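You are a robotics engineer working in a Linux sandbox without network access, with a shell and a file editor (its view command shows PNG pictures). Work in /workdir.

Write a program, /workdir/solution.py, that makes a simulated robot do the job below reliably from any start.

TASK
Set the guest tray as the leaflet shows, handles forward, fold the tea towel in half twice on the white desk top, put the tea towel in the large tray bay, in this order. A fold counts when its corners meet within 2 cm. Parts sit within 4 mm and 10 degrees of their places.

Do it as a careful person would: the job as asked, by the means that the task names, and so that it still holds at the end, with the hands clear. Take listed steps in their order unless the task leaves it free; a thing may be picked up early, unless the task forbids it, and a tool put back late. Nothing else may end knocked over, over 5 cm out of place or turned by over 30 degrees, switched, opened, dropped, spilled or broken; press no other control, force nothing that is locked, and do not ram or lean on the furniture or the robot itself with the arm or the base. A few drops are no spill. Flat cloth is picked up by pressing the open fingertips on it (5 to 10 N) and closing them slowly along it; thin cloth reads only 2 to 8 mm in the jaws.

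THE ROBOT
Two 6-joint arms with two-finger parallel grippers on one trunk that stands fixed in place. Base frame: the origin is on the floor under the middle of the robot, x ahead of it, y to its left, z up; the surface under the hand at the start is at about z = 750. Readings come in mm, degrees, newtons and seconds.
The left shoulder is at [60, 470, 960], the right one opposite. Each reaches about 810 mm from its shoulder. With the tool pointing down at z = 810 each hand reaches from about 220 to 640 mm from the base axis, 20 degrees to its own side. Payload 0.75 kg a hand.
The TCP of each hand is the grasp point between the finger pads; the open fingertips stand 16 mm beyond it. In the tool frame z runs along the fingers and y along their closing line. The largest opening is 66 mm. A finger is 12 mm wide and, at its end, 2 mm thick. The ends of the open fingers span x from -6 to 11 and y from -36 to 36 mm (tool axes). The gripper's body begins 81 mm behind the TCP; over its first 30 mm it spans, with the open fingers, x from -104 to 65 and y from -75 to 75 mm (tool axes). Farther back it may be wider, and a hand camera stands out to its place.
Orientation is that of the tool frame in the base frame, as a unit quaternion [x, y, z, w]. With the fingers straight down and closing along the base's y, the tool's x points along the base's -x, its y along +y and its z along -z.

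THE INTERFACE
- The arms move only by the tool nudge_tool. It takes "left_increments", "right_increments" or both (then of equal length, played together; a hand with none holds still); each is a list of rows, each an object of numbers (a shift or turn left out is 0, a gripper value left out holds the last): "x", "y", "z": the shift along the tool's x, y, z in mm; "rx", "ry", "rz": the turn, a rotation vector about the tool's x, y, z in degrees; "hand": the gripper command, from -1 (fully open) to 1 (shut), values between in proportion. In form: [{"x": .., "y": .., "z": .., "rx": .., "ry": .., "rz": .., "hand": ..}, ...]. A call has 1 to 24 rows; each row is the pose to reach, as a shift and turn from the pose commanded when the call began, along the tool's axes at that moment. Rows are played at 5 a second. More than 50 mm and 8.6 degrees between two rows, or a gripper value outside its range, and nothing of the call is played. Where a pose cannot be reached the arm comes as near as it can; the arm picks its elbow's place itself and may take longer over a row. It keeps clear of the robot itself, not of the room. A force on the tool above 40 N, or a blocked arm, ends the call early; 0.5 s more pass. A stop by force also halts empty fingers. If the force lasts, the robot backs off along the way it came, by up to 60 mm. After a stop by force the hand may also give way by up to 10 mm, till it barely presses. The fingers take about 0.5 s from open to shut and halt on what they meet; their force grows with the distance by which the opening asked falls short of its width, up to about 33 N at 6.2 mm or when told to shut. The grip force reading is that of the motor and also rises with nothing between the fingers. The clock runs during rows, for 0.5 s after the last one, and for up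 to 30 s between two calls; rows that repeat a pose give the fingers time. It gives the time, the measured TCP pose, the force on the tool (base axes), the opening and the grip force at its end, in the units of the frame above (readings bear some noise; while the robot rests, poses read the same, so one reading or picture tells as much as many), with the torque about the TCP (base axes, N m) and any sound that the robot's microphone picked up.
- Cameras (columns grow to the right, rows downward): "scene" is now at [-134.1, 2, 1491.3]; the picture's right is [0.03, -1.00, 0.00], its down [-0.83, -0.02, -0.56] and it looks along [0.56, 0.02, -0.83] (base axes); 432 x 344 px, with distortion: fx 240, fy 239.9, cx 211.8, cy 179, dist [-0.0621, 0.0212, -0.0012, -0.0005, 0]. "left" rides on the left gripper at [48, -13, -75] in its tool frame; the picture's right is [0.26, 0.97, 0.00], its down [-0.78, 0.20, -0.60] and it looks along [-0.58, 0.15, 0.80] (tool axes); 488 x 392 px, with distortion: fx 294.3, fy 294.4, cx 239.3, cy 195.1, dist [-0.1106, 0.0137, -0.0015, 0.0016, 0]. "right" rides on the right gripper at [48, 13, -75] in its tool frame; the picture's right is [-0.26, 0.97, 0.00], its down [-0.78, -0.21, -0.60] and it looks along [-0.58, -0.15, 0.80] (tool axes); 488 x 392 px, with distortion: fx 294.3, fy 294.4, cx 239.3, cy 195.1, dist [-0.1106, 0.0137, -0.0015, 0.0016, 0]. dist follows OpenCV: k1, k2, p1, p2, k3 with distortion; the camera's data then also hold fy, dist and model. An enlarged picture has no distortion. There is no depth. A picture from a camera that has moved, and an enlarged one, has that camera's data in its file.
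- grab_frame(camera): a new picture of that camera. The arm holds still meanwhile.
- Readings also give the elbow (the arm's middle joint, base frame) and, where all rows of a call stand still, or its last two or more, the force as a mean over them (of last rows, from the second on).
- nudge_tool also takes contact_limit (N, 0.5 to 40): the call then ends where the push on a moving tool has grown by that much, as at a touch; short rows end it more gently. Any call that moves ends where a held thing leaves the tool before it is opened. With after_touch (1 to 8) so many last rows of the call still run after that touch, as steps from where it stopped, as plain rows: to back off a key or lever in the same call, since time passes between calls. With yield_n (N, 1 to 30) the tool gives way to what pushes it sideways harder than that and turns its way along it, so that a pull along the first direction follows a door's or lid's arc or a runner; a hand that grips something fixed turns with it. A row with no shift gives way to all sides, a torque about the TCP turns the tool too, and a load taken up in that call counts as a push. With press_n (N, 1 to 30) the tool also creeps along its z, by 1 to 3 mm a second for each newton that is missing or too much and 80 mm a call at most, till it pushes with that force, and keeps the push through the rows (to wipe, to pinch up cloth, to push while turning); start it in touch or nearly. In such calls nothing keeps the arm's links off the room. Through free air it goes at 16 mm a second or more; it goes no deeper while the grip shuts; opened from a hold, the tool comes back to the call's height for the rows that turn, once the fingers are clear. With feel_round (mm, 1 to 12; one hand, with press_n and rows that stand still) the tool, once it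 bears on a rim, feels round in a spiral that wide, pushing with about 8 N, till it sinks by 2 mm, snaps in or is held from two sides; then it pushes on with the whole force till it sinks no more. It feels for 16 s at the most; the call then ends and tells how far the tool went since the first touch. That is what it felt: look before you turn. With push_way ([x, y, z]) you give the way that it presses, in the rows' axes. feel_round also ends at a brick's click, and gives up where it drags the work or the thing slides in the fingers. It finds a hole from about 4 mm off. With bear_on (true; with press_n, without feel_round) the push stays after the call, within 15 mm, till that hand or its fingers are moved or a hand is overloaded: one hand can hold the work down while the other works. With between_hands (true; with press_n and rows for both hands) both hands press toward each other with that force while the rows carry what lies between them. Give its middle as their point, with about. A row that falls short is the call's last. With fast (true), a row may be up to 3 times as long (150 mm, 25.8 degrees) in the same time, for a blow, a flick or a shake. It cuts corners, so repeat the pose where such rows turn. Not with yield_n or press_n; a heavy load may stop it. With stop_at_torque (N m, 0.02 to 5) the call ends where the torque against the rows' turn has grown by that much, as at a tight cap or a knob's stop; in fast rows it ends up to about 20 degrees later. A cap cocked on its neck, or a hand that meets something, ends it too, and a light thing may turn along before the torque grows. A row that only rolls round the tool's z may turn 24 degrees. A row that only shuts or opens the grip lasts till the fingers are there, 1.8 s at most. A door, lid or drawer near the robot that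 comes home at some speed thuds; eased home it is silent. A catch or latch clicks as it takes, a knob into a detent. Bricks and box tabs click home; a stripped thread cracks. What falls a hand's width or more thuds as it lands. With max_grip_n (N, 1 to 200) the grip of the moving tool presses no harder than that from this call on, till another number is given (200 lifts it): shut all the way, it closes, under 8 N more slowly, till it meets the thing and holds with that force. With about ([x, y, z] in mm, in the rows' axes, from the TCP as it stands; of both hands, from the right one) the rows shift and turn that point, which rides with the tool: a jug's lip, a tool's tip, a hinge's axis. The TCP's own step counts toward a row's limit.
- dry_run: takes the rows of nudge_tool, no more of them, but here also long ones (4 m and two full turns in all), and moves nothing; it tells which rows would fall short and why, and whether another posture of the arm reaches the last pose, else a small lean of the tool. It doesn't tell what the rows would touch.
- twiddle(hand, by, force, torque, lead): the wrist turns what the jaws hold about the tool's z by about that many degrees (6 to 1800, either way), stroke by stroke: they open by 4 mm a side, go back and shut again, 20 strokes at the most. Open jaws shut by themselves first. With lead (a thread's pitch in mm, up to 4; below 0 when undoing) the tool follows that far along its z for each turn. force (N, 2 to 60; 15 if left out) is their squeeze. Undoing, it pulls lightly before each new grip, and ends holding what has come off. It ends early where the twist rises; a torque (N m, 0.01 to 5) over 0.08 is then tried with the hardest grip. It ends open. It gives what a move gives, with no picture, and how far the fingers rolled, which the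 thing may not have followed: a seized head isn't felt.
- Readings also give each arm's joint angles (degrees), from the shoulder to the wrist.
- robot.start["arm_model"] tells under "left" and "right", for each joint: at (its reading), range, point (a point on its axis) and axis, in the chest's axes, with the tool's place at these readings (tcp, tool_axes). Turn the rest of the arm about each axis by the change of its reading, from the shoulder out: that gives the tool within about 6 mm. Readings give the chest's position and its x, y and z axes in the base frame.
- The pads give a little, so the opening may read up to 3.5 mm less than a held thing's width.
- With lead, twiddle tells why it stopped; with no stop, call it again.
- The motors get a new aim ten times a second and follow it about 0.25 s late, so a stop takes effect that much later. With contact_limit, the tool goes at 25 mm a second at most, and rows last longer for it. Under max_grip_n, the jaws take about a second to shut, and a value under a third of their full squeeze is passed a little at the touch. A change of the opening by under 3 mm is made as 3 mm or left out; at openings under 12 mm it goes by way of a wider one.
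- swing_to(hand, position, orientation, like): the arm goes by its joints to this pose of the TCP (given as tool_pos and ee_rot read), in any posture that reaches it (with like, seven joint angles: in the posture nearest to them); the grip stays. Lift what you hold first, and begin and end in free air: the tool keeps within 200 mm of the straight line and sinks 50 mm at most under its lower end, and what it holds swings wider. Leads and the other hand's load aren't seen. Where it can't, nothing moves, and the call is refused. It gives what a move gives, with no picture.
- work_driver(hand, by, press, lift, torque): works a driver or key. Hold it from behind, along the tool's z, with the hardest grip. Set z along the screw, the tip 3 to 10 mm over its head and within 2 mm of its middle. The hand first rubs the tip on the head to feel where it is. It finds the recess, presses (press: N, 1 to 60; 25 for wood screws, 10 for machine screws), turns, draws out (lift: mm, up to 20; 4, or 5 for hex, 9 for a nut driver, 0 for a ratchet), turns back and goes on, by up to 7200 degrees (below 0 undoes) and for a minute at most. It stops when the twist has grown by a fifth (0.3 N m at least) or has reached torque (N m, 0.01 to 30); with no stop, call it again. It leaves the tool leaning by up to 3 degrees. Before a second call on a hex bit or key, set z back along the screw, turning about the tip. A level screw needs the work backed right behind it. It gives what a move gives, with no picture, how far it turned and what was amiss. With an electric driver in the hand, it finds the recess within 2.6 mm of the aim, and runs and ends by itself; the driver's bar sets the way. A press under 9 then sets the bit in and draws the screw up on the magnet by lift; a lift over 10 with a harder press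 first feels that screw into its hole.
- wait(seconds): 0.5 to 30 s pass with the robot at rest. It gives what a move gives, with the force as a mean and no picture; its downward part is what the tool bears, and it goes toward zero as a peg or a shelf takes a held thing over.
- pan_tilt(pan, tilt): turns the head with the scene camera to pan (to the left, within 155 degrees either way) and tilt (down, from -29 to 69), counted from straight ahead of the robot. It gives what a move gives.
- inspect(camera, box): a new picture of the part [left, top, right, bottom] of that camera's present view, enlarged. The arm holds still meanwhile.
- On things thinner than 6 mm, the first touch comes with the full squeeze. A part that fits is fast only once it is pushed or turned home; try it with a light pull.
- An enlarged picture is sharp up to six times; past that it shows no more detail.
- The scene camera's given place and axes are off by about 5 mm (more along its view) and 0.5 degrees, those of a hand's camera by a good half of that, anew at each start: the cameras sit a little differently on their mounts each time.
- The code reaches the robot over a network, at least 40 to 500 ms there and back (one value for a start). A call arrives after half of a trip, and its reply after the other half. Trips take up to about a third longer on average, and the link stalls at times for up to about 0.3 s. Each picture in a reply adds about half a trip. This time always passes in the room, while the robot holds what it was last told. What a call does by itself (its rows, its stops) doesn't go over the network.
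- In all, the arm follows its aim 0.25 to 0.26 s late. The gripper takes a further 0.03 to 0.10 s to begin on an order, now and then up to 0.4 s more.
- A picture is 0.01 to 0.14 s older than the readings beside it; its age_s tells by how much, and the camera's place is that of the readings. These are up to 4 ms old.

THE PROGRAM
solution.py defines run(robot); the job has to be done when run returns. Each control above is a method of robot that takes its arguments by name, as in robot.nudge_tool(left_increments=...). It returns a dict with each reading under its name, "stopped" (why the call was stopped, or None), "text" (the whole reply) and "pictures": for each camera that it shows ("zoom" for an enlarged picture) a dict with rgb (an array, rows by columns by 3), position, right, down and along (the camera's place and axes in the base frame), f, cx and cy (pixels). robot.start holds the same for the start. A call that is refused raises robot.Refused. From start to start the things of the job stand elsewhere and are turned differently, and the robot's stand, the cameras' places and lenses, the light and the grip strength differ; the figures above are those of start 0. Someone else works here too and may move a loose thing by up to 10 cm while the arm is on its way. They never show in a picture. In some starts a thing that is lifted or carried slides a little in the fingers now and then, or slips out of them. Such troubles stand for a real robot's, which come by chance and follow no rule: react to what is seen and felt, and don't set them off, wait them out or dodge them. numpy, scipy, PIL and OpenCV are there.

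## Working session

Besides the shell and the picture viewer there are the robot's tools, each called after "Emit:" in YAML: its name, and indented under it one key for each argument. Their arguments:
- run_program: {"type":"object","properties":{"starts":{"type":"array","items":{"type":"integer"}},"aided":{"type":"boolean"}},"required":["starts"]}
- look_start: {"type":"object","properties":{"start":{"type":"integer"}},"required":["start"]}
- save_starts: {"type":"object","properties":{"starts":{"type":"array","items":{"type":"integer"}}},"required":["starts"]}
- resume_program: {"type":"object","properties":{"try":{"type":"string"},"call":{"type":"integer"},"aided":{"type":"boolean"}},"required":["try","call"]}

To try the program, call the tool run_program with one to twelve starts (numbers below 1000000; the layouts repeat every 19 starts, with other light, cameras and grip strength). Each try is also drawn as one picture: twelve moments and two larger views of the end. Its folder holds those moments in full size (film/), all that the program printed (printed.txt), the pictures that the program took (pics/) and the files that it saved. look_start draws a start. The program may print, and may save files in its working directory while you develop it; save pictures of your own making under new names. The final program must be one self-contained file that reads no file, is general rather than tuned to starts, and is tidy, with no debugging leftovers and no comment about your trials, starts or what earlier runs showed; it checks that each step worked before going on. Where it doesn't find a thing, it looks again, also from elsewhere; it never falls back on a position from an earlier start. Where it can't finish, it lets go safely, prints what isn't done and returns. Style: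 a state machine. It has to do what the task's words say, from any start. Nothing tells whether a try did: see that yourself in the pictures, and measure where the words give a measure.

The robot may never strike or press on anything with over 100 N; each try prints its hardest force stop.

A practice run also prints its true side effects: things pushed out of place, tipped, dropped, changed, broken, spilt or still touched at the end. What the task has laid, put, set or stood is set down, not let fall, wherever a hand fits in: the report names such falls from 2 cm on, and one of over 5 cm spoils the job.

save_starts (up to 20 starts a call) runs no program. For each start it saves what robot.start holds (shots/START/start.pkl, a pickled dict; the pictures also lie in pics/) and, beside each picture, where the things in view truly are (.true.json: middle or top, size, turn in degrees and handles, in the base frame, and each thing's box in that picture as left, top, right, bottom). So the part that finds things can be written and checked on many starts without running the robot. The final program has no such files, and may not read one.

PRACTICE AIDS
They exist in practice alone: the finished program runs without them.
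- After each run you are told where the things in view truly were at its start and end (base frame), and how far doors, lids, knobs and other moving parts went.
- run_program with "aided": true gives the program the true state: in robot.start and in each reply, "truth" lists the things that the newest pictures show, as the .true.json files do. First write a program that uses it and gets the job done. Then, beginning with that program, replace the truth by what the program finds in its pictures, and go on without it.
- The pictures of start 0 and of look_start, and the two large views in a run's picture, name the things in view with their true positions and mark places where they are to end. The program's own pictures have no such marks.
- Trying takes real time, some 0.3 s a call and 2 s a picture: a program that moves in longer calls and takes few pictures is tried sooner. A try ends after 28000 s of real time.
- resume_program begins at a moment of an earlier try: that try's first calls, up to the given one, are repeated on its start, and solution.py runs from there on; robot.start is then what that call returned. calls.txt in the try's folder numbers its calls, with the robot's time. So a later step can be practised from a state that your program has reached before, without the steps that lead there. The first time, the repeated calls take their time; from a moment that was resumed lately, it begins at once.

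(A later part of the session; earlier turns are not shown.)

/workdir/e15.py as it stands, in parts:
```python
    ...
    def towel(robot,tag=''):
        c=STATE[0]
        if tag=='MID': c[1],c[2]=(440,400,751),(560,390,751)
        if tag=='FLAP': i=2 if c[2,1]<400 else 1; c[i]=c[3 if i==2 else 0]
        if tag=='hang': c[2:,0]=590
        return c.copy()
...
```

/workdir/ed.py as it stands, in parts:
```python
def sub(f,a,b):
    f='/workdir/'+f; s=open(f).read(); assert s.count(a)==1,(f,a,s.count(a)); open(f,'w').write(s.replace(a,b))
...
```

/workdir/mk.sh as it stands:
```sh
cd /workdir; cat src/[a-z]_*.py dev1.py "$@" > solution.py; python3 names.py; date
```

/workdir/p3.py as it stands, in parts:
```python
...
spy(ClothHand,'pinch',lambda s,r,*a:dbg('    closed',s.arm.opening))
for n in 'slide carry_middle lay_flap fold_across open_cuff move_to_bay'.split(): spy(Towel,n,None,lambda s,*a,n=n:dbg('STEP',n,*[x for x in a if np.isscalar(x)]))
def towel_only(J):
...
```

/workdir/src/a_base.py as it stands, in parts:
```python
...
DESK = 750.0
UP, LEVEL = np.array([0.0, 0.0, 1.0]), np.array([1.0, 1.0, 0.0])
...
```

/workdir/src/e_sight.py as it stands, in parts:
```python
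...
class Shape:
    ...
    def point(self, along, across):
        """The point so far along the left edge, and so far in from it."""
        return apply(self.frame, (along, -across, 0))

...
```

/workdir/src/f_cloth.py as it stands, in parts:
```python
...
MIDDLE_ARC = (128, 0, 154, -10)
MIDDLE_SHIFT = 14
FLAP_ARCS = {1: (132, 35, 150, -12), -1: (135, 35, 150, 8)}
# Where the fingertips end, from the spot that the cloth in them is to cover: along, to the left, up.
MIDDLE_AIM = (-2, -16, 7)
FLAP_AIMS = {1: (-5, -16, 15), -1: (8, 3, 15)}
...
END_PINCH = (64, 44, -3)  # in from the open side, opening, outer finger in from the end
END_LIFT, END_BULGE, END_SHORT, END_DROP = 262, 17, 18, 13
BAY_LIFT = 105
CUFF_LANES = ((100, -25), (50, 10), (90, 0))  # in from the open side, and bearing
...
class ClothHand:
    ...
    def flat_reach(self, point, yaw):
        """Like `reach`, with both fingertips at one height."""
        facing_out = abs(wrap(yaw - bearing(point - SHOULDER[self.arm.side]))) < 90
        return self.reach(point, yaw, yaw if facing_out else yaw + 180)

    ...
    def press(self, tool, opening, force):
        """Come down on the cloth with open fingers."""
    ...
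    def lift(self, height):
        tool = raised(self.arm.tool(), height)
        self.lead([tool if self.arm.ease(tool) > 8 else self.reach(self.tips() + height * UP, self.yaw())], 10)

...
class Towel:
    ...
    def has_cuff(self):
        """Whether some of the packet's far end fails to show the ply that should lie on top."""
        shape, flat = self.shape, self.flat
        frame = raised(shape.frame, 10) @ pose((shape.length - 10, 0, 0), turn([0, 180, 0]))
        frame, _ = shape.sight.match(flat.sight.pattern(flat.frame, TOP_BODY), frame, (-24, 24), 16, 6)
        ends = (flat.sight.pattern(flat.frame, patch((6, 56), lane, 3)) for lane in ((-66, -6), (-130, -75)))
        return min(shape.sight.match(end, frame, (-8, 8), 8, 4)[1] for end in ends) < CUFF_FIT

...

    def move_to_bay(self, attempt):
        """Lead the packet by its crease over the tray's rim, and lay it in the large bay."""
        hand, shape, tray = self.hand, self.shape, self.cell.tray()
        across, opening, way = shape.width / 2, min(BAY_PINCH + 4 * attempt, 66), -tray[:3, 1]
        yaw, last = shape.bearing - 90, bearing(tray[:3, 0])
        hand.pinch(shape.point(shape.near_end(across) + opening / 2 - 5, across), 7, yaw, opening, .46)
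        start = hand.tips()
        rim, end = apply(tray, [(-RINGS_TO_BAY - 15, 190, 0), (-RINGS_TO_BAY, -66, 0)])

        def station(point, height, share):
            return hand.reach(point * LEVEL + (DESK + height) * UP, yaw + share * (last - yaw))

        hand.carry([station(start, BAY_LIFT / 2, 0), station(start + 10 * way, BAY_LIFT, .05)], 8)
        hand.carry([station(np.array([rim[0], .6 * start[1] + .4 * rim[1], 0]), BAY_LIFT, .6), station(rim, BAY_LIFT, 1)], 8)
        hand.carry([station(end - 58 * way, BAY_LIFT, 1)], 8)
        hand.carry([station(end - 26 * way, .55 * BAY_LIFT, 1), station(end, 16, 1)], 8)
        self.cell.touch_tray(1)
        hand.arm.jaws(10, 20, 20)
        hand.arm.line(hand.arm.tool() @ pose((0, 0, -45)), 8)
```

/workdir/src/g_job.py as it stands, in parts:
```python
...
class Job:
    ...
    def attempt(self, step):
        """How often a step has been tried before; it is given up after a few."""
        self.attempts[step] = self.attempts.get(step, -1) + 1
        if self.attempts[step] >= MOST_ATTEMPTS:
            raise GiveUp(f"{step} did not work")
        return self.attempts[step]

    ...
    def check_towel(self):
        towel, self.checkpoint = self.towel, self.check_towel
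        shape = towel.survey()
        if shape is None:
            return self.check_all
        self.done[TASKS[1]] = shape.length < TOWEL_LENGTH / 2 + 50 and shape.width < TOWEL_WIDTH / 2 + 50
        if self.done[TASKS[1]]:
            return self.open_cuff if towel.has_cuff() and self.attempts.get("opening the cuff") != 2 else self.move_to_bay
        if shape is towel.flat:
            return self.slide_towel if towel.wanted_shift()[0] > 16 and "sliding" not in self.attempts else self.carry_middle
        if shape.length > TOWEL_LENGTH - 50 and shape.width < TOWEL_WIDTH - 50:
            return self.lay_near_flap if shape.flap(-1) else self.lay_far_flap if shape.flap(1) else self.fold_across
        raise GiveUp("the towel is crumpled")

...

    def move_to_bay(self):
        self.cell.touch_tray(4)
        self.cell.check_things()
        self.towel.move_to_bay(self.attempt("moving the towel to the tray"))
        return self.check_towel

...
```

```bash
cd /workdir && cat src/d_parts.py src/e_sight.py && cat dev1.py && cat ed.py
```

```text
# -------------------------------------------------------- holders and cups

RIM_IN_HAND = {"holder": np.array([1.5, 0, -4]), "cup": np.array([1.5, 0, 3])}
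SQUEEZE = {"holder": 20, "cup": 3}
CUP_IN_JAWS = 55.4
LEANS, TURNS = np.array([0, 10, 19, 27, 34, -10, -20]), np.arange(0, 360, 10)
NEVER = 1e4
BUMP = 14  # newtons of push that end a descent


def grip_on(thing, lean, turned):
    """Pose of the tool, in the frame of a thing's stand, that takes it round its rim."""
    return tool_pose(thing.height * UP, turned, lean, RIM_IN_HAND[thing.kind])


def backed(tool, distance):
    """The pose drawn back and up, so that the hand's camera keeps in view what was between the fingers."""
    return raised(tool @ pose((0, 0, -.75 * distance)), .25 * distance)


def outline_of(thing):
    """Points on a thing, in the frame of its stand."""
    around = heading(np.arange(0, 360, 30))
    handle = [(50, 0, 16), (50, 0, 36)] if thing.kind == "holder" else np.zeros((0, 3))
    return np.vstack([thing.foot_radius * around, thing.top_radius * around + thing.height * UP, handle])


class Parts:
    """Moves holders and cups; where one grip won't do, by way of the large bay."""

    def __init__(self, cell):
        self.cell, self.world = cell, cell.world
        self.in_hand = None
        self.tried = []  # grips that came to nothing

    def place_in_ring(self, holder):
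        ring = self.world.rings[self.world.holders.index(holder)]
        return spun(pose(self.world.foot(ring), self.cell.tray()[:3, :3]), 180)

    def rests_at(self, thing, stand):
        off = inverse(stand) @ self.world.stand(thing)
        return (thing.found and np.linalg.norm(off[:2, 3]) < 3.8 and off[2, 3] < 2.8 and off[2, 2] > np.cos(np.radians(5))
                and (thing.kind == "cup" or abs(bearing(off[:3, 0])) < 6.5))

    def is_set(self, holder):
        """Whether a holder sits in its ring with the handle forward."""
        return self.rests_at(holder, self.place_in_ring(holder))

    def all_set(self):
        return all(self.is_set(holder) and self.world.cup_in(holder) for holder in self.world.holders)

    def free_spot(self, thing):
        """A free stand in the large bay that both arms reach."""
        tray = self.cell.tray()
        middle = apply(inverse(tray), (0, 0, 0))[1].clip(-45, 45)
        spots = [tray @ pose((-RINGS_TO_BAY + ahead, aside, 0)) for ahead, aside in
                 ((0, middle), (0, 75), (0, -75), (45, middle), (-45, middle))]
        return max(spots, key=lambda spot: min(self.cell.clearance(apply(spot, outline_of(thing)), [thing], 0), 35))

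    def costs(self, arm, thing, stand):
        """How awkward each grip (lean, turn) is on a thing at this stand."""
        tools = [stand @ grip_on(thing, lean, turned) for lean in LEANS for turned in TURNS]
        reach = np.array([arm.ease(raised(tool, 20)) for tool in tools])
        room = self.cell.clearance(np.array([apply(tool, GRIPPER) for tool in tools]), [thing], DESK - 20)
        costs = (12 / np.maximum(reach, .1)) ** 2 + (8 / np.maximum(room, .1)) ** 2 + NEVER * ((reach < 3) | (room < 2))
        for tried in self.tried:
            costs += 2 * (np.linalg.norm((tools - tried) * [40, 40, 40, 1], axis=(1, 2)) < 25)
        return costs.reshape(len(LEANS), -1) + ((LEANS[:, None] - 8) / 25) ** 2 + .7 * (LEANS[:, None] <= 0)

    def plan(self, thing, goal):
        """The first hop of the easiest way to a goal: its cost, arm, grip, and the stand where it ends."""
        spot, arms = self.free_spot(thing), list(self.cell.arms.values())
        start, relay, end = (np.array([[np.roll(costs, -spin, 1) for spin in range(len(TURNS))]
                                       for costs in (self.costs(arm, thing, stand) for arm in arms)])
                             for stand in (self.world.stand(thing), spot, goal))
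        if thing.kind == "holder":
            end[:, 1:] = NEVER
            for costs in (start, relay):
                costs += NEVER * (abs(wrap(2 * TURNS)) > 100)
        onward = (relay + end.min(1, keepdims=True)).min((0, 2, 3))
        ways = np.array([start[:, :1] + end, start[:, :1] + relay + onward[:, None, None] + 3])
        relayed, side, spin, lean, turned = np.unravel_index(np.argmin(ways), ways.shape)
        if ways.min() >= NEVER:
            raise Trouble(f"no grip was found for the {thing}")
        return (ways.min(), arms[side], grip_on(thing, LEANS[lean], TURNS[turned]),
                spun(spot if relayed else goal, TURNS[spin]))

    def hop(self, thing, goal):
        """Bring a thing to its goal, or else into the large bay."""
        _, arm, grip, _ = self.plan(thing, goal)
        self.tried.append(self.world.stand(thing) @ grip)
        self.cell.make_way(arm)
        self.look(arm, thing, backed(self.tried[-1], 110), 20)
        self.tried.pop()
        _, chosen, grip, stand = self.plan(thing, goal)
        if chosen is arm and not self.rests_at(thing, goal):
            self.tried.append(self.world.stand(thing) @ grip)
            self.take(arm, thing, grip)
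            self.tried.pop()
            self.set_down(arm, thing, stand)

    def look(self, arm, thing, tool, doubt):
        """Look at a thing from this pose of the tool, doubting the camera's aim by so many pixels."""
        self.cell.travel(arm, arm.within_reach(tool))
        picture = self.cell.photo(arm)
        if not doubt or thing not in self.world.learn(picture, doubt=doubt)[0]:
            self.world.loosen(thing, 4, 2, 5)
            self.world.track(picture, thing, 14)
            if thing not in self.world.learn(picture)[0]:
                raise Trouble(f"the {thing} is not where it was")

    def take(self, arm, thing, grip):
        world, rim = self.world, RIM_IN_HAND[thing.kind]
        arm.jaws(66)
        planned = world.stand(thing)
        world.loosen(thing, 1.5, 1, 2)
        self.look(arm, thing, raised(planned @ grip, 42), 10)
        stand = world.stand(thing)
        if thing.kind == "holder" and abs(wrap(thing.handle() - bearing(planned[:3, 0]))) > 12:
            raise Trouble(f"the handle of the {thing} is not where it seemed")
        tool, top = stand @ grip, world.top(thing)
        arm.line(raised(tool, 22 - rim[2]), 14)
        arm.settle(top + (22 - rim[2]) * UP, rim)
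        self.cell.touch_tray(.3)
        arm.settle(top, rim, 1.8, 2, contact_limit=BUMP)
        arm.jaws(0, 0, max_grip_n=SQUEEZE[thing.kind])
        if not 35 < arm.opening < 63:
            raise Trouble(f"the jaws missed the {thing}")
        self.in_hand = arm, thing, inverse(arm.tool()) @ stand
        arm.line(arm.within_reach(raised(arm.tool(), 30)), 10)

    def look_in_hand(self):
        """Measure anew how the thing sits between the fingers."""
        arm, thing, held = self.in_hand
        if arm.opening < 30:
            raise Trouble(f"the {thing} slipped out of the fingers")
        picture = self.cell.photo(arm)
        self.world.expect(thing, arm.tool() @ held, 3, 3, 3)
        if thing.kind == "cup":
            thing.squash = arm.tool()[:3, 1] * (CUP_IN_JAWS - arm.opening) / 2
        self.world.track(picture, thing, 8)
        if thing in self.world.learn(picture)[0]:
            held = inverse(self.world.frames(picture, self.world.x)[0]) @ self.world.stand(thing)
            self.in_hand = arm, thing, held
        return held

    def set_down(self, arm, thing, stand):
        world = self.world
        in_holder = stand[2, 3] > TRAY_FLOOR + CUP_SEAT / 2
        above, brink, drop = (50, 42, 3) if in_holder else (30, 13, 1)
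        held = self.look_in_hand()
        body = np.vstack([GRIPPER, apply(held, outline_of(thing))])
        self.cell.travel(arm, arm.within_reach(raised(stand, above) @ inverse(held)), body, [thing])
        held = self.look_in_hand()
        arm.line(raised(stand, brink) @ inverse(held), 10)
        arm.settle(stand[:3, 3] + brink * UP, held[:3, 3])
        if in_holder:
            arm.line(raised(stand, 20) @ inverse(held), 8)
        arm.settle(stand[:3, 3] + drop * UP, held[:3, 3], 1.8, 2, contact_limit=BUMP)
        arm.jaws(66, 66)
        self.in_hand = None
        for holder in world.holders:
            if np.linalg.norm(world.foot(holder) - stand[:3, 3]) < 20:
                world.loosen(holder, .7, .5, 1)
                holder.handle_votes *= 3 / max(holder.handle_votes.max(), 3)
        world.expect(thing, stand, 2, 1.5, 2)
        self.cell.touch_tray(.4)
        arm.settle(arm.tool()[:3, 3] + 24 * UP, tries=1)
        self.look(arm, thing, backed(arm.tool(), 72), 0)

    def put_aside(self):
        """Set the thing in hand, if there is one, down in the large bay, turned as it suits the arm."""
        if not self.in_hand:
            return
        arm, thing, held = self.in_hand
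        spot = self.free_spot(thing)

        def comfort(stand):
            tool = stand @ inverse(held)
            return min(arm.ease(raised(tool, 20)), self.cell.clearance(apply(tool, GRIPPER), [thing], DESK - 20))

        try:
            if arm.opening > 30:
                arm.line(arm.within_reach(raised(arm.tool(), 30)), 10)
                self.set_down(arm, thing, max((spun(spot, spin) for spin in TURNS), key=comfort))
        finally:
            thing.found, self.in_hand = False, None


# ------------------------------------------------------------ seeing the towel

TOWEL_LENGTH, TOWEL_WIDTH = 416.0, 296.0
TOWEL_LEVEL = DESK + 3


def patch(xs, ys, step=4.0):
    """Grid points that fill a level rectangle, given by its ranges in x and y."""
    return np.mgrid[xs[0]:xs[1]:step, ys[0]:ys[1]:step, 0:1].reshape(3, -1).T


def lying(point, degrees):
    """A level frame on the towel, with its x along this bearing."""
    return pose(point * LEVEL + TOWEL_LEVEL * UP, turn([0, 0, degrees]))


class Sight:
    """A picture read as cloth: the towel is warmer in tone than the desk, and its stripes are green."""

    def __init__(self, picture):
        self.picture = picture
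        red, green, blue = np.moveaxis(np.log(cv2.GaussianBlur(picture.rgb, (0, 0), .7) + 6), -1, 0)
        warmth, stripes = green - blue, green - red
        lit = (green > np.percentile(green, 85) - .7) & (picture.clear > .99)
        desk = lit & (abs(warmth - np.percentile(warmth[lit], 15)) < .04)
        warmth, stripes = warmth - np.median(warmth[desk]), stripes - np.median(stripes[desk])
        cloth = np.clip((warmth - np.maximum(.5 * stripes, -1.5 * stripes - .02) - .068) / .04, -1, 1)
        told = ((green > np.median(green[desk]) - 1.1) | (stripes > .15)) * picture.clear
        self.features = np.dstack([cloth, np.clip(stripes / .12, 0, 2), np.ones_like(cloth)]) * told[..., None]

    def at(self, points):
        """For each point: towel (1) or not (-1), how green, and whether the picture tells."""
        return sample(self.features, self.picture.pixels(points))

    def outline(self, low=SEARCH_LOW, high=SEARCH_HIGH):
        """Points round the largest striped patch within a box."""
        points = self.picture.plan(TOWEL_LEVEL, low, high, 1.5)[0]
        cloth, stripes, _ = np.moveaxis(self.at(points), -1, 0)
        mask = cv2.morphologyEx((cloth > 0).astype(np.uint8), cv2.MORPH_OPEN, np.ones((3, 3), np.uint8))
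        contours = cv2.findContours(mask, cv2.RETR_EXTERNAL, cv2.CHAIN_APPROX_NONE)[0]
        for contour in sorted(contours, key=cv2.contourArea, reverse=True):
            inside = cv2.drawContours(np.zeros_like(mask), [contour], 0, 1, cv2.FILLED) > 0
            if cv2.contourArea(contour) > 4000 and np.mean(stripes[inside] > .4) > .15:
                return points[contour[:, 0, 1], contour[:, 0, 0]]
        raise Lost("the towel is not to be seen")

    def corner(self, near, inward, reach):
        """The best square corner about a point: its place, the bearing that halves it, and its fit (up to 1)."""
        places = near + np.c_[square_of_shifts(reach, 1), np.zeros((2 * reach + 1) ** 2)]
        along, across = np.arange(3, 42, 4.)[:, None, None], np.array([1.5, 4, 7])[:, None]
        rated = []
        for halving in inward + np.arange(-30, 31, 5):
            a, b = heading([halving - 45, halving + 45])
            fits = 0
            for side in (1, -1):
                probes = np.vstack([(along + side * 3) * a + side * across * b, (along + side * 3) * b + side * across * a])
                fits = fits + side * self.at(places[:, None] + probes.reshape(-1, 3))[..., 0].mean(1) / 2
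            rated.append((fits.max(), places[fits > fits.max() - .01].mean(0), halving))
        fit, place, halving = max(rated, key=lambda entry: entry[0])
        return place, halving, fit

    def near_edge(self, corner):
        """Where the twice folded towel begins, measured along it from a frame at its far corner."""
        cloth = self.at(apply(corner, patch((-260, -150), (-120, -30), 1)))[:, 0]
        return np.flatnonzero(cloth.reshape(110, -1).mean(1) > 0).min(initial=109) - 260

    def pattern(self, frame, marks):
        """Those marks (in a frame on the towel) that the picture tells of, and how they look."""
        looks = self.at(apply(frame, marks))
        return marks[looks[:, 2] > .99], looks[looks[:, 2] > .99]

    def match(self, pattern, frame, ahead=(-18, 18), aside=18, swing=4):
        """Slide a frame to where the picture shows a pattern best; gives the frame and the fit (up to 1)."""
        marks, looks = pattern
        middle = pose(marks.mean(0))
        shifts, angles = patch((ahead[0], ahead[1] + 1), (-aside, aside + 1), 4), np.arange(-swing, swing + .1, 2)
        for _ in range(2):
            rated = []
            for angle in angles:
                turned = apply(spun(middle, angle) @ inverse(middle), marks)
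                seen = self.at(apply(frame, shifts[:, None] + turned))
                fits = (np.exp(-2 * ((seen - looks) ** 2).sum(-1)) + .5 * (1 - seen[..., 2])).mean(1)
                rated.append((fits.max(), shifts[np.argmax(fits)], angle))
            fit, shift, angle = max(rated, key=lambda entry: entry[0])
            shifts, angles = shift + patch((-3, 3.1), (-3, 3.1), 1), angle + np.arange(-1.5, 1.6, .25)
        return frame @ pose(shift) @ spun(middle, angle) @ inverse(middle), fit


class Shape:
    """How the towel lies. Its frame is at the near left corner, with x along the left edge."""

    def __init__(self, sight):
        self.sight, outline = sight, sight.outline()
        guess = (cv2.minAreaRect(outline[:, :2].astype(np.float32))[2] + 45) % 90 - 45
        near, far = (sight.corner(outline[np.argmax(outline @ heading(guess + outward))], guess + outward + 180, 10)[0]
                     for outward in (135, 45))
        self.frame, self.length = lying(near, bearing(far - near)), np.linalg.norm(far - near)
        self.outline = apply(inverse(self.frame), outline)
        self.width = -self.outline[:, 1].min()
        self.area = cv2.contourArea(self.outline[:, :2].astype(np.float32))
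        self.bearing, self.along, self.left = bearing(far - near), self.frame[:3, 0], self.frame[:3, 1]

    def point(self, along, across):
        """The point so far along the left edge, and so far in from it."""
        return apply(self.frame, (along, -across, 0))

    def measures(self, length, width, within):
        """Whether the outline is a rectangle of about this size."""
        return (abs(self.length - length) < within and abs(self.width - width) < within
                and self.area > .9 * (length - within / 2) * (width - within / 2))

    def near_end(self, across):
        """How far along lies the near end, so far in from the left edge."""
        lane = self.outline[abs(self.outline[:, 1] + across) < 6, 0]
        return np.median(lane[lane < lane.min() + 8])

    def right_edge(self, along):
        """How far in from the left edge lies the right one, so far along."""
        lane = -self.outline[abs(self.outline[:, 0] - along) < 12, 1]
        return np.median(lane[lane > lane.max() - 8])

    def flap(self, way):
        """The corner of the near (-1) or far (1) flap, if it sticks out past the crease, and its inward bearing."""
        inward, waist = 58 if way > 0 else 110, min(map(self.right_edge, self.length / 2 + np.arange(-40, 41, 10)))
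        half = self.outline[way * (self.outline[:, 0] - self.length / 2) > -10]
        if -half[:, 1].min() < waist + 17:
            return None
        half = half[half[:, 1] < half[:, 1].min() + 12]
        place, halving, fit = self.sight.corner(apply(self.frame, half[np.argmin(half @ heading(inward))]), self.bearing + inward, 12)
        return (place, halving) if fit > .6 else None

import pickle, time
LOG = []
class Rec:
    def __init__(s, robot): s.r = robot; s.start = robot.start; s.Refused = robot.Refused; LOG.append(('start', {}, robot.start)); s.truth = robot.start.get('truth'); s.clock=0
    def __getattr__(s, n):
        def f(**k):
            r = getattr(s.r, n)(**k); LOG.append((n, k, r))
            if r.get('truth'): s.truth = r['truth']
            s.clock=r.get('clock',s.clock)
            return r
        return f
np.set_printoptions(linewidth=200, suppress=True, precision=1)
DBG=open('dbg.txt','w')
_print=print
def dbg(*a): _print(*a,file=DBG,flush=True)
def print(*a): dbg('PRINT',len(LOG)-1,*a); _print(*[str(v)[:100] for v in a])
_learn=World.learn
def learn(self,picture,*a,**k):
    self.reset(self.jitter,0,JITTER_SPREAD); c0=self.frames(picture,self.x)[0]; r=_learn(self,picture,*a,**k)
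    d=np.eye(4) if c0 is None else inverse(c0)@self.frames(picture,self.x)[0]
    dbg('   learn',len(LOG)-1,picture.name,len(r[0]),'missed',[str(m) for m in r[1]],'jump',d[:3,3],turn_vector(d),'jit',np.round(abs(self.x[self.jitter]/JITTER_SPREAD).max(),1)); return r
World.learn=learn
def run(robot):
    t = time.time()
    try: main(Rec(robot))
    except Exception as e:
        import traceback; dbg(traceback.format_exc()); print('CRASH',repr(e))
    finally:
        pickle.dump(LOG, open('log.pkl', 'wb')); print('real', round(time.time() - t), 'cpu', round(time.process_time()))
def sub(f,a,b):
    f='/workdir/'+f; s=open(f).read(); assert s.count(a)==1,(f,a,s.count(a)); open(f,'w').write(s.replace(a,b))
def between(f,a,b,new):
    f='/workdir/'+f; s=open(f).read(); assert s.count(a)==1,(f,a,s.count(a)); i=s.index(a); j=s.index(b,i) if b else len(s); open(f,'w').write(s[:i]+new+s[j:])
A,B,C,D,E,F,G='src/a_base.py src/b_vision.py src/c_cell.py src/d_parts.py src/e_sight.py src/f_cloth.py src/g_job.py'.split()
```

```bash
cd /workdir && python3 - <<'E'
from ed import *
sub(F,"MIDDLE_SHIFT = 14","MIDDLE_SHIFT = 18")
sub(F,"MIDDLE_AIM = (-2, -16, 7)","MIDDLE_AIM = (-1, -16, 7)")
sub(F,"262, 17, 18, 13","262, 21, 18, 13")
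sub(F,'''    def move_to_bay(self, attempt):''','''    def pat_corners(self):
        """Press the four stacked corners lightly down."""
        hand, shape = self.hand, self.shape
        hand.press(hand.flat_reach(shape.point(shape.length - 14, 14) * LEVEL + (DESK + 5) * UP, shape.bearing - 45), 22, 3)
        hand.lift(35)

    def move_to_bay(self, attempt):''')
sub(G,'''            return self.open_cuff if towel.has_cuff() and self.attempts.get("opening the cuff") != 2 else self.move_to_bay
''','''            if self.attempts.get("opening the cuff", -1) + 1 < len(CUFF_LANES) and towel.has_cuff():
                return self.open_cuff
            return self.move_to_bay if "patting" in self.attempts else self.pat_corners
''')
sub(G,'''    def move_to_bay(self):''','''    def pat_corners(self):
        self.attempt("patting")
        self.towel.pat_corners()
        return self.check_towel

    def move_to_bay(self):''')
sub('p3.py',"open_cuff move_to_bay'.split()","open_cuff pat_corners move_to_bay'.split()")
E
cat src/b_vision.py
```

```text
# ---------------------------------------------------------------- pictures

class Picture:
    """An image with its lens; `camera` is the best known pose of the camera that took it."""

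    def __init__(self, name, data, arm=None):
        self.name = name
        self.rgb = cv2.GaussianBlur(data["rgb"].astype(np.float32), (0, 0), 0.7)
        self.light = cv2.GaussianBlur(self.rgb.mean(2), (0, 0), 4) + 15
        self.clear = np.ones(self.light.shape, np.float32)
        u, _, v = np.linalg.svd(np.array([data["right"], data["down"], data["along"]], float).T)
        self.given = self.camera = pose(data["position"], u @ v)
        self.focal = np.array([data["f"], data.get("fy", data["f"])])
        self.centre = np.array([data["cx"], data["cy"]])
        self.distortion = np.array(data.get("dist", np.zeros(5)), float)
        if arm:
            self.q, self.opening = arm.q, arm.opening
            self.given = inverse(chain(name, arm.q)[0]) @ self.given

    def project(self, points):
        """Pixels of points that are given in the camera's frame."""
        depth = np.maximum(points[..., 2], 1.0)
        x, y = points[..., 0] / depth, points[..., 1] / depth
        r = np.minimum(x * x + y * y, 2.5)
        k1, k2, p1, p2, k3 = self.distortion
        gain = 1 + r * (k1 + r * (k2 + r * k3))
        bent = x * gain + 2 * p1 * x * y + p2 * (r + 2 * x * x), y * gain + p1 * (r + 2 * y * y) + 2 * p2 * x * y
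        return np.stack(bent, -1) * self.focal + self.centre

    def pixels(self, points):
        return self.project(apply(inverse(self.camera), points))

    def shows(self, pixels):
        return sample(self.clear, pixels) > 0.99

    def plan(self, z, low, high, step):
        """The picture laid on the level z: grid points, their colours, and which of them it shows."""
        x, y = np.meshgrid(*(np.arange(a, b, step) for a, b in zip(low[:2], high[:2])), indexing="ij")
        points = np.stack([x, y, np.full_like(x, z, float)], -1)
        pixels = self.pixels(points)
        return points, sample(self.rgb, pixels), self.shows(pixels)


def sample(image, pixels):
    flat = pixels.reshape(-1, 2).astype(np.float32)
    padded = np.vstack([flat, np.zeros((1024 - len(flat) % 1024, 2), np.float32)]).reshape(-1, 1024, 2)
    values = cv2.remap(image, padded, None, cv2.INTER_LINEAR, borderMode=cv2.BORDER_CONSTANT)
    return values.reshape(-1, *image.shape[2:])[:len(flat)].reshape(pixels.shape[:-1] + image.shape[2:])


def tint(rgb, colour):
    """How strongly pixels have one of the four colours: about 0 for none, 1 for fully."""
    r, g, b = np.moveaxis(rgb, -1, 0)
    excess = {"red": r - np.maximum(g, b) - abs(g - b), "yellow": np.minimum(r, g) - b - abs(r - g),
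              "green": g - np.maximum(r, b), "blue": b - np.maximum(r, g)}[colour]
    return np.clip(excess / (r + g + b + 20) / 0.16 - 0.25, 0, 1)


# ------------------------------------------------------------------ things

COLOURS = ("red", "yellow", "green", "blue")
HUES = {"red": (1, -.5, -.5), "yellow": (.5, .5, -1), "green": (-.6, 1, -.4), "blue": (-.7, -.3, 1),
        "grey": (1 / 3, 1 / 3, 1 / 3), "band": (-.7, .4, -.4), "ridge": (0, 0, 0)}
SIZES = {"ring": (8.4, 31.1, 31.1), "holder": (40.0, 24.0, 29.7), "cup": (60.0, 21.4, 29.0)}  # height, radii
CUP_SEAT = 4.0
# Circles that show as edges: radius, height, how the wall must face the camera, contrast, its sign.
CIRCLES = {
    "ring": [(31.1, 8.4, (-1, -.03), "own", -1), (31.1, 0, (.05, 1), "own", -1),
             (26.6, 0, (-1, -.05), "own", 1), (26.6, 6.6, (.05, .7), "own", 1)],
    "holder": [(29.7, 40, (-2, -.02), "own", -1), (29.7, 40, (.15, 2), "grey", -1),
               (26.4, 40, (-2, 2), "grey", 1), (24.0, 0, (.02, 2), "own", -1)],
    "cup": [(28.8, 60, (-2, 2), "ridge", 1),
            (24.8, 26.6, (.2, 2), "band", 1), (23.8, 19.2, (.2, 2), "band", -1)],
}
HANDLE = np.array([(34, 35.5), (38, 35.5), (42, 35), (46, 32.5), (47.7, 28), (47.2, 23), (45, 19), (41, 17)])
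# A finger's corners in the tool frame, y counted from its inner face; and pairs of them that bound it in view.
FINGER = np.array([(7.18, 0, 16), (-1.77, -.06, 15.86), (-14.23, 3.32, -20), (7.88, 2.46, 16.19),
                   (14.44, 14.99, -15), (-28, 7, -60), (22, 33, -60), (22, 0, -60)], float)
FINGER_EDGES = ((0, 1), (1, 2), (3, 4))


class Thing:
    """A ring, holder or cup; `slots` are its foot's place and its tilt in the filter."""

    def __init__(self, kind, colour, slots):
        self.kind, self.colour, self.slots = kind, colour, slots
        self.height, self.foot_radius, self.top_radius = SIZES[kind]
        self.found = False
        self.squash = np.zeros(3)  # how far, and along which line, a grip presses the rim oval
        self.handle_votes = np.zeros(180)

    def __str__(self):
        return f"{self.colour} {self.kind}"

    def handle(self):
        """Bearing of the handle, by the votes of the pictures so far."""
        votes = np.convolve(np.tile(self.handle_votes, 3), np.ones(3), "same")[180:360]
        near = np.argmax(votes) + np.arange(-6, 7)
        weights = np.maximum(votes[near % 180] - votes.max() / 3, 0) + 1e-9
        return wrap(2 * near @ weights / weights.sum())


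class Edges:
    """Points on a body's visible edges: where they should show, and where they are found."""

    def __init__(self, picture, body, view, points, along, outward, contrasts, signs):
        pixels = picture.project(apply(view, points))
        tangents = unit(picture.project(apply(view, points + .1 * along)) - pixels)
        normals = tangents[:, ::-1] * [1, -1]
        normals *= np.sign(((picture.project(apply(view, points + .1 * outward)) - pixels) * normals).sum(1))[:, None]
        keep = apply(view, points)[:, 2] > 20
        keep &= (pixels > 4).all(1) & (pixels < np.array(picture.light.shape[::-1]) - 5).all(1)
        if body:
            keep &= picture.shows(pixels)
        self.picture, self.body = picture, body
        self.points, self.pixels, self.normals = points[keep], pixels[keep], normals[keep]
        self.ridge = (np.array(contrasts) == "ridge")[keep]
        self.hues = (np.array([HUES[name] for name in contrasts]).reshape(-1, 3) * np.c_[signs])[keep]
        self.gap = np.where(self.ridge, max(1.6, picture.focal[0] / np.linalg.norm(view[:3, 3])), 1.0)[:, None]

    def response(self, pixels):
        """How well the picture has these edges at the given pixels (..., n, 2)."""
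        outside, middle, inside = (sample(self.picture.rgb, pixels + k * self.gap * self.normals) for k in (1, 0, -1))
        ridge = (2 * middle - outside - inside).min(-1)
        strength = np.where(self.ridge, ridge, ((outside - inside) * self.hues).sum(-1))
        return strength / np.maximum(sample(self.picture.light, pixels), 15) * (outside.any(-1) & inside.any(-1))

    def scores(self, shifts):
        return np.tanh(self.response(self.pixels + shifts[:, None]) / .25).sum(1)

    def search(self, reach):
        """Find each edge within `reach` pixels across it."""
        offsets = np.arange(-reach, reach + .01, .5)
        found = self.response(self.pixels + offsets[:, None, None] * self.normals)
        peak = (found[1:-1] >= found[:-2]) & (found[1:-1] >= found[2:])
        best = np.argmax(found[1:-1] * peak * np.exp(-.5 * (offsets[1:-1, None] / reach) ** 2), 0)
        each = np.arange(len(best))
        before, top, after = (found[best + k, each] for k in range(3))
        self.offsets = offsets[best + 1] + np.clip(.25 * (before - after) / np.minimum(before - 2 * top + after, -1e-6), -1, 1)
        self.found = self.pixels + self.offsets[:, None] * self.normals
        self.weights = np.where(peak[best, each] & (top > .04), np.minimum(top / .15, 1), 0)

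    def support(self):
        return np.mean((self.weights > 0) & (abs(self.offsets) < 1.2))


def square_of_shifts(reach, step):
    line = np.arange(-reach, reach + .1, step)
    return np.stack(np.meshgrid(line, line), -1).reshape(-1, 2)


# ------------------------------------------------------------------- world

ARM_SPREAD = [3] * 6 + [.1] * 4 + [6] * 3 + [.7] * 3
MOUNT_SPREAD = [2.5, 2.5, 5, .3, .3, .3]
SCENE_SPREAD = [5, 5, 10, .5, .5, .5]
JITTER_SPREAD = [.3, .3, .3, .08, .08, .08]


class World:
    """One Kalman filter over the errors of arms and cameras and the places of all things."""

    def __init__(self):
        self.spread = np.zeros(0)
        self.jitter = self.claim(JITTER_SPREAD)
        self.mount = {"scene": self.claim(SCENE_SPREAD), **{side: self.claim(MOUNT_SPREAD) for side in SIDES}}
        self.arm = {side: self.claim(ARM_SPREAD) for side in SIDES}
        self.rings, self.holders, self.cups = (
            [Thing(kind, colour if kind != "cup" else "white", self.claim([30] * 5)) for colour in COLOURS]
            for kind in ("ring", "holder", "cup"))
        self.things = self.rings + self.holders + self.cups
        self.x, self.covariance = np.zeros(len(self.spread)), np.diag(self.spread ** 2)

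    def claim(self, spread):
        self.spread = np.r_[self.spread, spread]
        return np.arange(len(self.spread) - len(spread), len(self.spread))

    def reset(self, slots, value, spread):
        self.x[slots] = value
        self.covariance[slots] = self.covariance[:, slots] = 0
        self.covariance[slots, slots] = np.square(spread)

    def put(self, thing, foot, across, height, tilt=0.0, lean=(0, 0)):
        """Start a thing afresh at `foot`, doubting its place, height and tilt by so much."""
        self.reset(thing.slots, np.r_[foot, lean], [across, across, height, tilt + .02, tilt + .02])
        thing.found, thing.squash = True, np.zeros(3)

    def expect(self, thing, stand, across, height, tilt):
        """Start a thing afresh where it should now be, its handle along the x of `stand`."""
        lean = turn_vector(spun(stand, -bearing(stand[:3, 0])))[:2]
        self.put(thing, stand[:3, 3], across, height, tilt, lean)
        thing.handle_votes[:] = 3.0 * (np.arange(180) == round(bearing(stand[:3, 0]) / 2) % 180)

    def loosen(self, thing, across, height, tilt):
        self.covariance[thing.slots, thing.slots] += np.square([across, across, height, tilt, tilt])

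    def jog(self, things, shift):
        """Allow that these things have slid together, by about `shift` mm."""
        ways = np.zeros((len(self.x), 3))
        for thing in things:
            middle = np.mean([self.foot(other) for other in things], 0)
            ways[thing.slots[:2]] = np.c_[np.eye(2), np.cross(UP, self.foot(thing) - middle)[:2] / 250]
        self.covariance += shift ** 2 * ways @ ways.T

    def cup_in(self, holder):
        """The cup that sits in a holder, if one does."""
        for cup in self.cups:
            off = self.top(cup) - self.foot(holder) - (CUP_SEAT + cup.height) * UP
            if cup.found and holder.found and np.linalg.norm(off[:2]) < 8 and off[2] < 5:
                return cup
        return None

    def stand(self, thing):
        """Pose of a thing's foot, with x toward its handle."""
        return spun(self.pose(thing), thing.handle())

    def pose(self, thing, x=None):
        return small_pose(np.r_[(self.x if x is None else x)[thing.slots], 0])

    def foot(self, thing):
        return self.x[thing.slots[:3]].copy()

    def top(self, thing):
        return apply(self.pose(thing), thing.height * UP)

    def frames(self, picture, x):
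        """Poses of the tool that bears the camera (if any) and of the camera."""
        mounted = picture.given @ small_pose(x[self.mount[picture.name]])
        if picture.name == "scene":
            return None, mounted @ small_pose(x[self.jitter] / 8)
        tool = true_pose(picture.name, picture.q, x[self.arm[picture.name]]) @ small_pose(x[self.jitter])
        return tool, tool @ mounted

    def aim(self, picture):
        """Give a picture the present estimate of its camera, and blank out the fingers in it."""
        tool, picture.camera = self.frames(picture, self.x)
        if tool is not None:
            mask = np.zeros(picture.light.shape, np.uint8)
            for side in (1, -1):
                corners = (FINGER + [0, picture.opening / 2, 0]) * [1, side, 1]
                outline = np.vstack([corners + (corners[0] - corners) * t for t in (0, .3, .6)])
                cv2.fillConvexPoly(mask, cv2.convexHull(picture.pixels(apply(tool, outline)).astype(np.int32)), 1)
            picture.clear = 1 - cv2.dilate(mask, np.ones((11, 11), np.uint8)).astype(np.float32)

    def overlaps(self, points, eye, thing, behind=False):
        """Which points the thing hides from the eye (with `behind`, also those that it backs)."""
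        levels = np.linspace(0, 1, 7)
        centres = apply(self.pose(thing), np.outer(levels * thing.height, UP))
        share = (centres[:, 2] - points[..., 2:]) / (eye[2] - points[..., 2:])
        crossing = points[..., None, :2] + share[..., None] * (eye - points)[..., None, :2]
        radii = thing.foot_radius + (thing.top_radius - thing.foot_radius) * levels + 1.5
        return ((np.linalg.norm(crossing - centres[:, :2], axis=-1) < radii) & (behind | (share > 0))).any(-1)

    def hidden(self, points, eye, but):
        hidden = np.zeros(points.shape[:-1], bool)
        for other in self.holders + self.cups:
            if other.found and other is not but:
                hidden |= self.overlaps(points, eye, other)
        return hidden

    def edges(self, picture, thing, x, frames, count=48):
        """The edges of a thing (of the fingers, for None) as they should show with the estimate x."""
        tool, camera = frames
        parts = []
        if thing is None:
            view = inverse(camera) @ tool
            for side in (1, -1):
                corners = (FINGER + [0, picture.opening / 2, 0]) * [1, side, 1]
                for a, b in FINGER_EDGES:
                    parts += [(point, corners[b] - corners[a], point - corners[:5].mean(0), "grey", 1)
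                              for point in np.linspace(corners[a], corners[b], 8)[1:-1]]
        else:
            body = self.pose(thing, x)
            view, outward = inverse(camera) @ body, heading((np.arange(count) + .5) * 360 / count)
            walls = outward - UP * (thing.top_radius - thing.foot_radius) / thing.height * .8
            dent = np.outer(outward @ unit(thing.squash), thing.squash) / thing.top_radius
            for radius, height, (least, most), contrast, sign in CIRCLES[thing.kind]:
                points = radius * (outward - dent) + height * UP
                facing = (unit(inverse(view)[:3, 3] - points) * walls).sum(1)
                seen = (least < facing) & (facing < most) & ~self.hidden(apply(body, points), camera[:3, 3], thing)
                parts += [(point, (-out[1], out[0], 0), out, thing.colour if contrast == "own" else contrast, sign)
                          for point, out in zip(points[seen], outward[seen])]
        vectors = (np.array([part[k] for part in parts], float).reshape(-1, 3) for k in range(3))
        return Edges(picture, thing, view, *vectors, [part[3] for part in parts], [part[4] for part in parts])

    def misfit(self, picture, edges, x):
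        tool, camera = self.frames(picture, x)
        view = inverse(camera)
        points = np.vstack([apply(view @ (self.pose(e.body, x) if e.body else tool), e.points) for e in edges])
        return ((picture.project(points) - np.vstack([e.found for e in edges]))
                * np.vstack([e.normals for e in edges])).sum(1)

    def fit(self, picture, bodies, x, reaches):
        """Fit the estimate to the edges in a picture; gives it, its information, and the last edges."""
        prior = information = np.linalg.inv(self.covariance)
        for reach in reaches:
            frames = self.frames(picture, x)
            edges = [e for e in (self.edges(picture, body, x, frames) for body in bodies) if len(e.points) >= 12]
            if not edges:
                break
            for e in edges:
                e.search(reach if e.body else min(reach, 3))
            slots = np.concatenate([self.jitter, self.mount[picture.name], self.arm.get(picture.name, []),
                                    *(e.body.slots for e in edges if e.body)]).astype(int)
            misfit = self.misfit(picture, edges, x)
            slopes = np.zeros((len(misfit), len(x)))
            for slot in slots:
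                slopes[:, slot] = (self.misfit(picture, edges, x + .01 * (np.arange(len(x)) == slot)) - misfit) / .01
            trust, step = np.concatenate([e.weights for e in edges]) ** 2, np.zeros(len(x))
            for _ in range(4):
                weights = trust / (1 + ((misfit + slopes @ step) / (reach / 4)) ** 2)
                information = prior + slopes.T @ (slopes * weights[:, None])
                step = np.linalg.solve(information, prior @ (self.x - x) - slopes.T @ (weights * misfit))
            x = x + step
        return x, information, edges

    def swivel(self, picture, things, reach):
        """A first estimate for a picture whose camera may look `reach` pixels aside."""
        shifts, best = square_of_shifts(reach, 2), (-1, self.x)
        tool, camera = self.frames(picture, self.x)
        for roll in (-5, 0, 5) if reach > 20 else (0,):
            rolled = camera @ pose(rotation=turn([0, 0, roll]))
            scores = sum(self.edges(picture, thing, self.x, (tool, rolled), 20).scores(shifts) for thing in things)
            if scores.max() > best[0]:
                across, down = np.degrees(shifts[np.argmax(scores)] / picture.focal / 1.1)
                change = rolled @ pose(rotation=turn([down, -across, 0])) @ inverse(camera)
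                local, x = inverse(tool) @ change @ tool, self.x.copy()
                x[self.jitter] = np.r_[local[:3, 3], turn_vector(local)]
                best = scores.max(), x
        return best[1]

    def seat_camera(self, pictures):
        """Find how a hand's camera sits on its mount, from the fingers in some of its pictures."""
        shifts, scores = np.mgrid[-9:9:.7, -9:9:.7, -17:17:1.].reshape(3, -1).T, 0
        for picture in pictures:
            tool, camera = frames = self.frames(picture, self.x)
            edges = self.edges(picture, None, self.x, frames)
            pixels = picture.project(apply(inverse(camera) @ tool, edges.points) - shifts[:, None])
            scores += np.tanh(edges.response(pixels) / .25).sum(1)
        self.reset(self.mount[pictures[0].name][:3], shifts[np.argmax(scores)], [.6, .6, 1])

    def slide(self, picture, thing, reach):
        """Shift a thing on its level to where the picture shows it best; gives that fit, 0 to 1."""
        edges = self.edges(picture, thing, self.x, self.frames(picture, self.x), 32)
        if len(edges.points) < 10:
            return 0.0
        top = self.top(thing)
        slopes = picture.pixels(top + np.eye(3)[:2]) - picture.pixels(top)
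        shifts = square_of_shifts(reach, max(reach / 24, 1 / abs(slopes).max()))
        best = shifts[np.argmax(edges.scores(shifts @ slopes))]
        self.x[thing.slots[:2]] += best
        fits = np.tanh(edges.response(edges.pixels + best @ slopes) / .25)
        return min(fits[kind].mean() for kind in (edges.ridge, ~edges.ridge) if kind.any())

    def track(self, picture, thing, reach):
        """Bring the estimate of a thing that may have shifted by `reach` mm near to what a picture shows."""
        self.slide(picture, thing, reach)
        self.x[thing.slots] = self.fit(picture, [thing], self.x, (12, 8, 5))[0][thing.slots]

    def learn(self, picture, things=None, doubt=0):
        """Update the filter with a picture; gives the things that it confirms, and those that it misses."""
        things = [thing for thing in things or self.things if thing.found]
        self.reset(self.jitter, 0, JITTER_SPREAD)
        self.aim(picture)
        on_hand = picture.name in SIDES
        fingers = [None] if on_hand and picture.opening > 64 else []
        x = self.swivel(picture, things, doubt) if doubt and on_hand else self.x
        x, _, edges = self.fit(picture, things + fingers, x, (12, 9, 6, 4, 3, 2)[on_hand:] if doubt else (6, 4, 2))
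        missed = [e.body for e in edges if e.body and e.support() < 0.5]
        seen = [e.body for e in edges if e.body and e.body not in missed]
        if seen:
            self.x, information, _ = self.fit(picture, seen + fingers, x, (2,))
            self.covariance = np.linalg.inv(information)
            self.aim(picture)
        for thing in seen:
            if thing.kind == "holder":
                self.vote_on_handle(picture, thing)
        return seen, missed

    def vote_on_handle(self, picture, holder):
        loops = heading(np.arange(0, 360, 2))[:, None] * HANDLE[:, :1] + UP * HANDLE[:, 1:]
        points, eye = apply(self.pose(holder), loops), picture.camera[:3, 3]
        pixels = picture.pixels(points)
        telling = picture.shows(pixels) & ~self.hidden(points, eye, holder)
        for same_colour in (holder, self.rings[self.holders.index(holder)]):
            telling &= ~self.overlaps(points, eye, same_colour, True)
        votes = ((tint(sample(picture.rgb, pixels), holder.colour) - .25) * telling).sum(1)
        if telling[(np.argmax(votes) + np.arange(-6, 7)) % 180].any(1).all():
            holder.handle_votes += votes

    def candidates(self, picture, thing, low, high, level, count):
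        """Likely feet of things like this one within a box, by matching their top from above."""
        points, rgb, shown = picture.plan(level + thing.height, low, high, 1.5)
        radius = np.linalg.norm(square_of_shifts(39, 1.5), axis=1).reshape(53, 53)

        def band(inner, outer):
            inside = (inner <= radius) & (radius < outer)
            return inside / inside.sum()

        if thing.kind == "cup":
            feature = np.log(rgb.min(-1) + 20)
            feature = np.clip(feature - cv2.GaussianBlur(feature, (0, 0), 1.5), -.02, .06) * shown
            kernel = band(27.6, 29.6) - band(24, 26.5)
        elif thing.kind == "holder":
            feature, kernel = tint(rgb, thing.colour), band(0, 29) - band(31, 37)
        else:
            feature, kernel = tint(rgb, thing.colour), band(26.5, 31) - band(0, 22)
        match = cv2.filter2D(feature, -1, kernel, borderType=cv2.BORDER_CONSTANT)
        peaks = (match >= cv2.dilate(match, np.ones((15, 15), np.uint8))) & (match > 0) & shown
        return (points[peaks] - thing.height * UP)[np.argsort(-match[peaks])[:count]]

    def spot(self, picture, thing, low, high, level, height_doubt):
        """Look for a thing within a box of a picture; says whether it is there."""
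        self.aim(picture)
        others = [other for other in self.things
                  if other.found and other is not thing and (other.kind == "ring") == (thing.kind == "ring")]
        feet = [foot for foot in self.candidates(picture, thing, low, high, level, 10 if thing.kind == "cup" else 3)
                if not any(9 * (other.kind != thing.kind) <= np.linalg.norm((foot - self.foot(other))[:2]) < 45
                           for other in others)]
        for leans in (np.zeros((1, 3)), 10 * heading(np.arange(0, 360, 45)))[:1 if thing.kind == "ring" else 2]:
            rated = [(0.0, None)]
            for foot, lean in ((foot, lean) for foot in feet for lean in leans):
                self.put(thing, foot + thing.height * (UP - turn(lean)[:, 2]), 8, height_doubt, 0, lean[:2])
                rated.append((self.slide(picture, thing, 6 + np.linalg.norm(lean)), self.x[thing.slots]))
            score, place = max(rated, key=lambda pair: pair[0])
            if score > 0.3:
                self.put(thing, place[:3], 20, height_doubt, 4 * leans.any(), place[3:])
                thing.handle_votes[:] = 0
                return True
        thing.found = False
        return False
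```

```bash
cd /workdir && cat cmp4.py; cat smoke3.py; cat names.py; ls runs | tail -30; ls runs/038_start481
```

```text
import sys,re,glob,numpy as np,ast
for run in sys.argv[1:]:
  for d in sorted(glob.glob(f'runs/{run}_*'),key=lambda s:int(s.split('start')[1])):
    n=int(d.split('start')[1]); out=[f'{n}/{n%19}']; step=''
    for l in open(d+'/dbg.txt'):
        if l.startswith('VARIANT'): out.append(l[8:].strip()+' |')
        if l.startswith('STEP'): w=l.split(); step=dict(slide='sl',carry_middle='M',lay_flap='F' if w[2:3]==['1'] else 'N',fold_across='X',open_cuff='cuff',move_to_bay='B').get(w[1],w[1]); out.append(step)
        if l.startswith('    closed'): out[-1]+='/%.1f'%float(l.split()[-1])
        if l.startswith('  fit'): out.append('fit'+','.join(x[1:] for x in l.split()[1:]))
        if l.startswith('PRINT') and not re.match(r'PRINT \d+ (real|gap|All)',l): out.append('!'+('slip' if 'left the tool' in l else 'force' if 'force' in l else l.split(':')[-1].strip()[-22:].replace(' ','_')))
        if l.startswith('Traceback'): out.append('CRASH')
        m=re.match(r'SURVEY (\d+) (\[\[.*\]\]) (\S+)',l)
        if m and step:
            c=np.array(ast.literal_eval(m[2]),float); u=c[3]-c[0]; u[2]=0; u/=np.linalg.norm(u)+1e-9; packet=np.linalg.norm(c[3]-c[0])<200
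            if packet: u=np.array([0,1,0.]) if m[3]=='BAY' else np.array([np.cos(np.radians(float(l.split()[-1]))),np.sin(np.radians(float(l.split()[-1]))),0])
            v=np.array([-u[1],u[0],0]); f=lambda w:'(%d,%d)'%(round(w@u),round(w@v))
            if step=='sl': out.append(m[3])
            elif packet: out.append(''.join(f(c[k]-c[3]) for k in range(3))+'=%d/%d'%tuple(max(np.linalg.norm((a-b)[:k]) for a in c for b in c) for k in(2,3)))
            elif step=='M': out.append(f(c[1]-c[0])+f(c[2]-c[3]))
            elif step=='N' and np.linalg.norm(c[2]-c[3])>60: out.append(f(c[1]-c[0]))
            else: out.append(f(c[1]-c[0])+f(c[2]-c[3]))
    print(*out)
# kinematic mock; scene pictures come from an old cloth run by the step in hand
import sys,os,pickle,re,traceback,numpy as np
exec(open('mock.py').read().split('for n in sys.argv')[0].replace("os.environ.get('LOGF','/workdir/runs/011_start20/log.pkl')",repr(os.path.abspath(sys.argv[1])+'/log.pkl')))
tags={}
for l in open(sys.argv[1]+'/dbg.txt'):
    m=re.match(r'  towel (\w+) (\d+)',l)
    if m: tags.setdefault(m[1],[]).append(LOG[int(m[2])][2])
code=open('solution.py').read(); os.makedirs('/tmp/sm/start'+sys.argv[2],exist_ok=True); os.chdir('/tmp/sm/start'+sys.argv[2]); G={}; exec(compile(code,'sol','exec'),G)
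m=Mock(); now=[next(r for n,_,r in LOG if n=='inspect')]; m.inspect=lambda **k:now[0]
J=G['Job'](G['Rec'](m)); G['variant'](int(sys.argv[2])); c=J.cell; c.make_way(); now[0]=[r for n,_,r in LOG if n=='inspect'][1]; c.find_rings()
T=J.towel
for pic,steps in ((tags['begin'][0],[lambda:T.slide(),lambda:T.carry_middle(0)]),(tags['MID'][0],[]),(tags['FLAP'][0],[]),(tags['FLAP'][1],[]),(tags['SECOND'][0],[lambda:T.open_cuff(0)])):
    now[0]=pic; s=J.check_towel(); print(s.__name__)
    for f in steps+[s]: f()
print('ok',m.n,m.state['clock'])
import dis,builtins,sys,types
code=compile(open('solution.py').read(),'s','exec'); known=set(dir(builtins))|{i.argval for i in dis.get_instructions(code) if i.opname in('STORE_NAME','STORE_GLOBAL')}
def walk(c):
    for i in dis.get_instructions(c):
        if i.opname=='LOAD_GLOBAL' and i.argval not in known: print('UNDEFINED',i.argval,'in',c.co_name)
    for k in c.co_consts:
        if isinstance(k,types.CodeType): walk(k)
walk(code)
040_start521
040_start523
040_start524
040_start525
040_start526
040_start528
041_start533
041_start534
041_start535
041_start536
041_start538
041_start539
041_start540
041_start542
041_start543
041_start544
041_start545
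041_start547
042_start552
042_start553
042_start554
042_start555
042_start557
042_start558
042_start559
042_start561
042_start562
042_start563
042_start564
042_start566
calls.txt
dbg.txt
film
film.png
log.pkl
pics
printed.txt
seen.pkl
solution.py
```

```bash
cd /workdir && sh mk.sh p3.py p5.py && OMP_NUM_THREADS=1 timeout 500 python3 smoke3.py runs/022_start207 576 2>&1 | tail -12
```

```text
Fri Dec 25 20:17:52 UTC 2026
carry_middle
lay_near_flap
lay_near_flap
fold_across
pat_corners
ok 83 226.09999999999638
```

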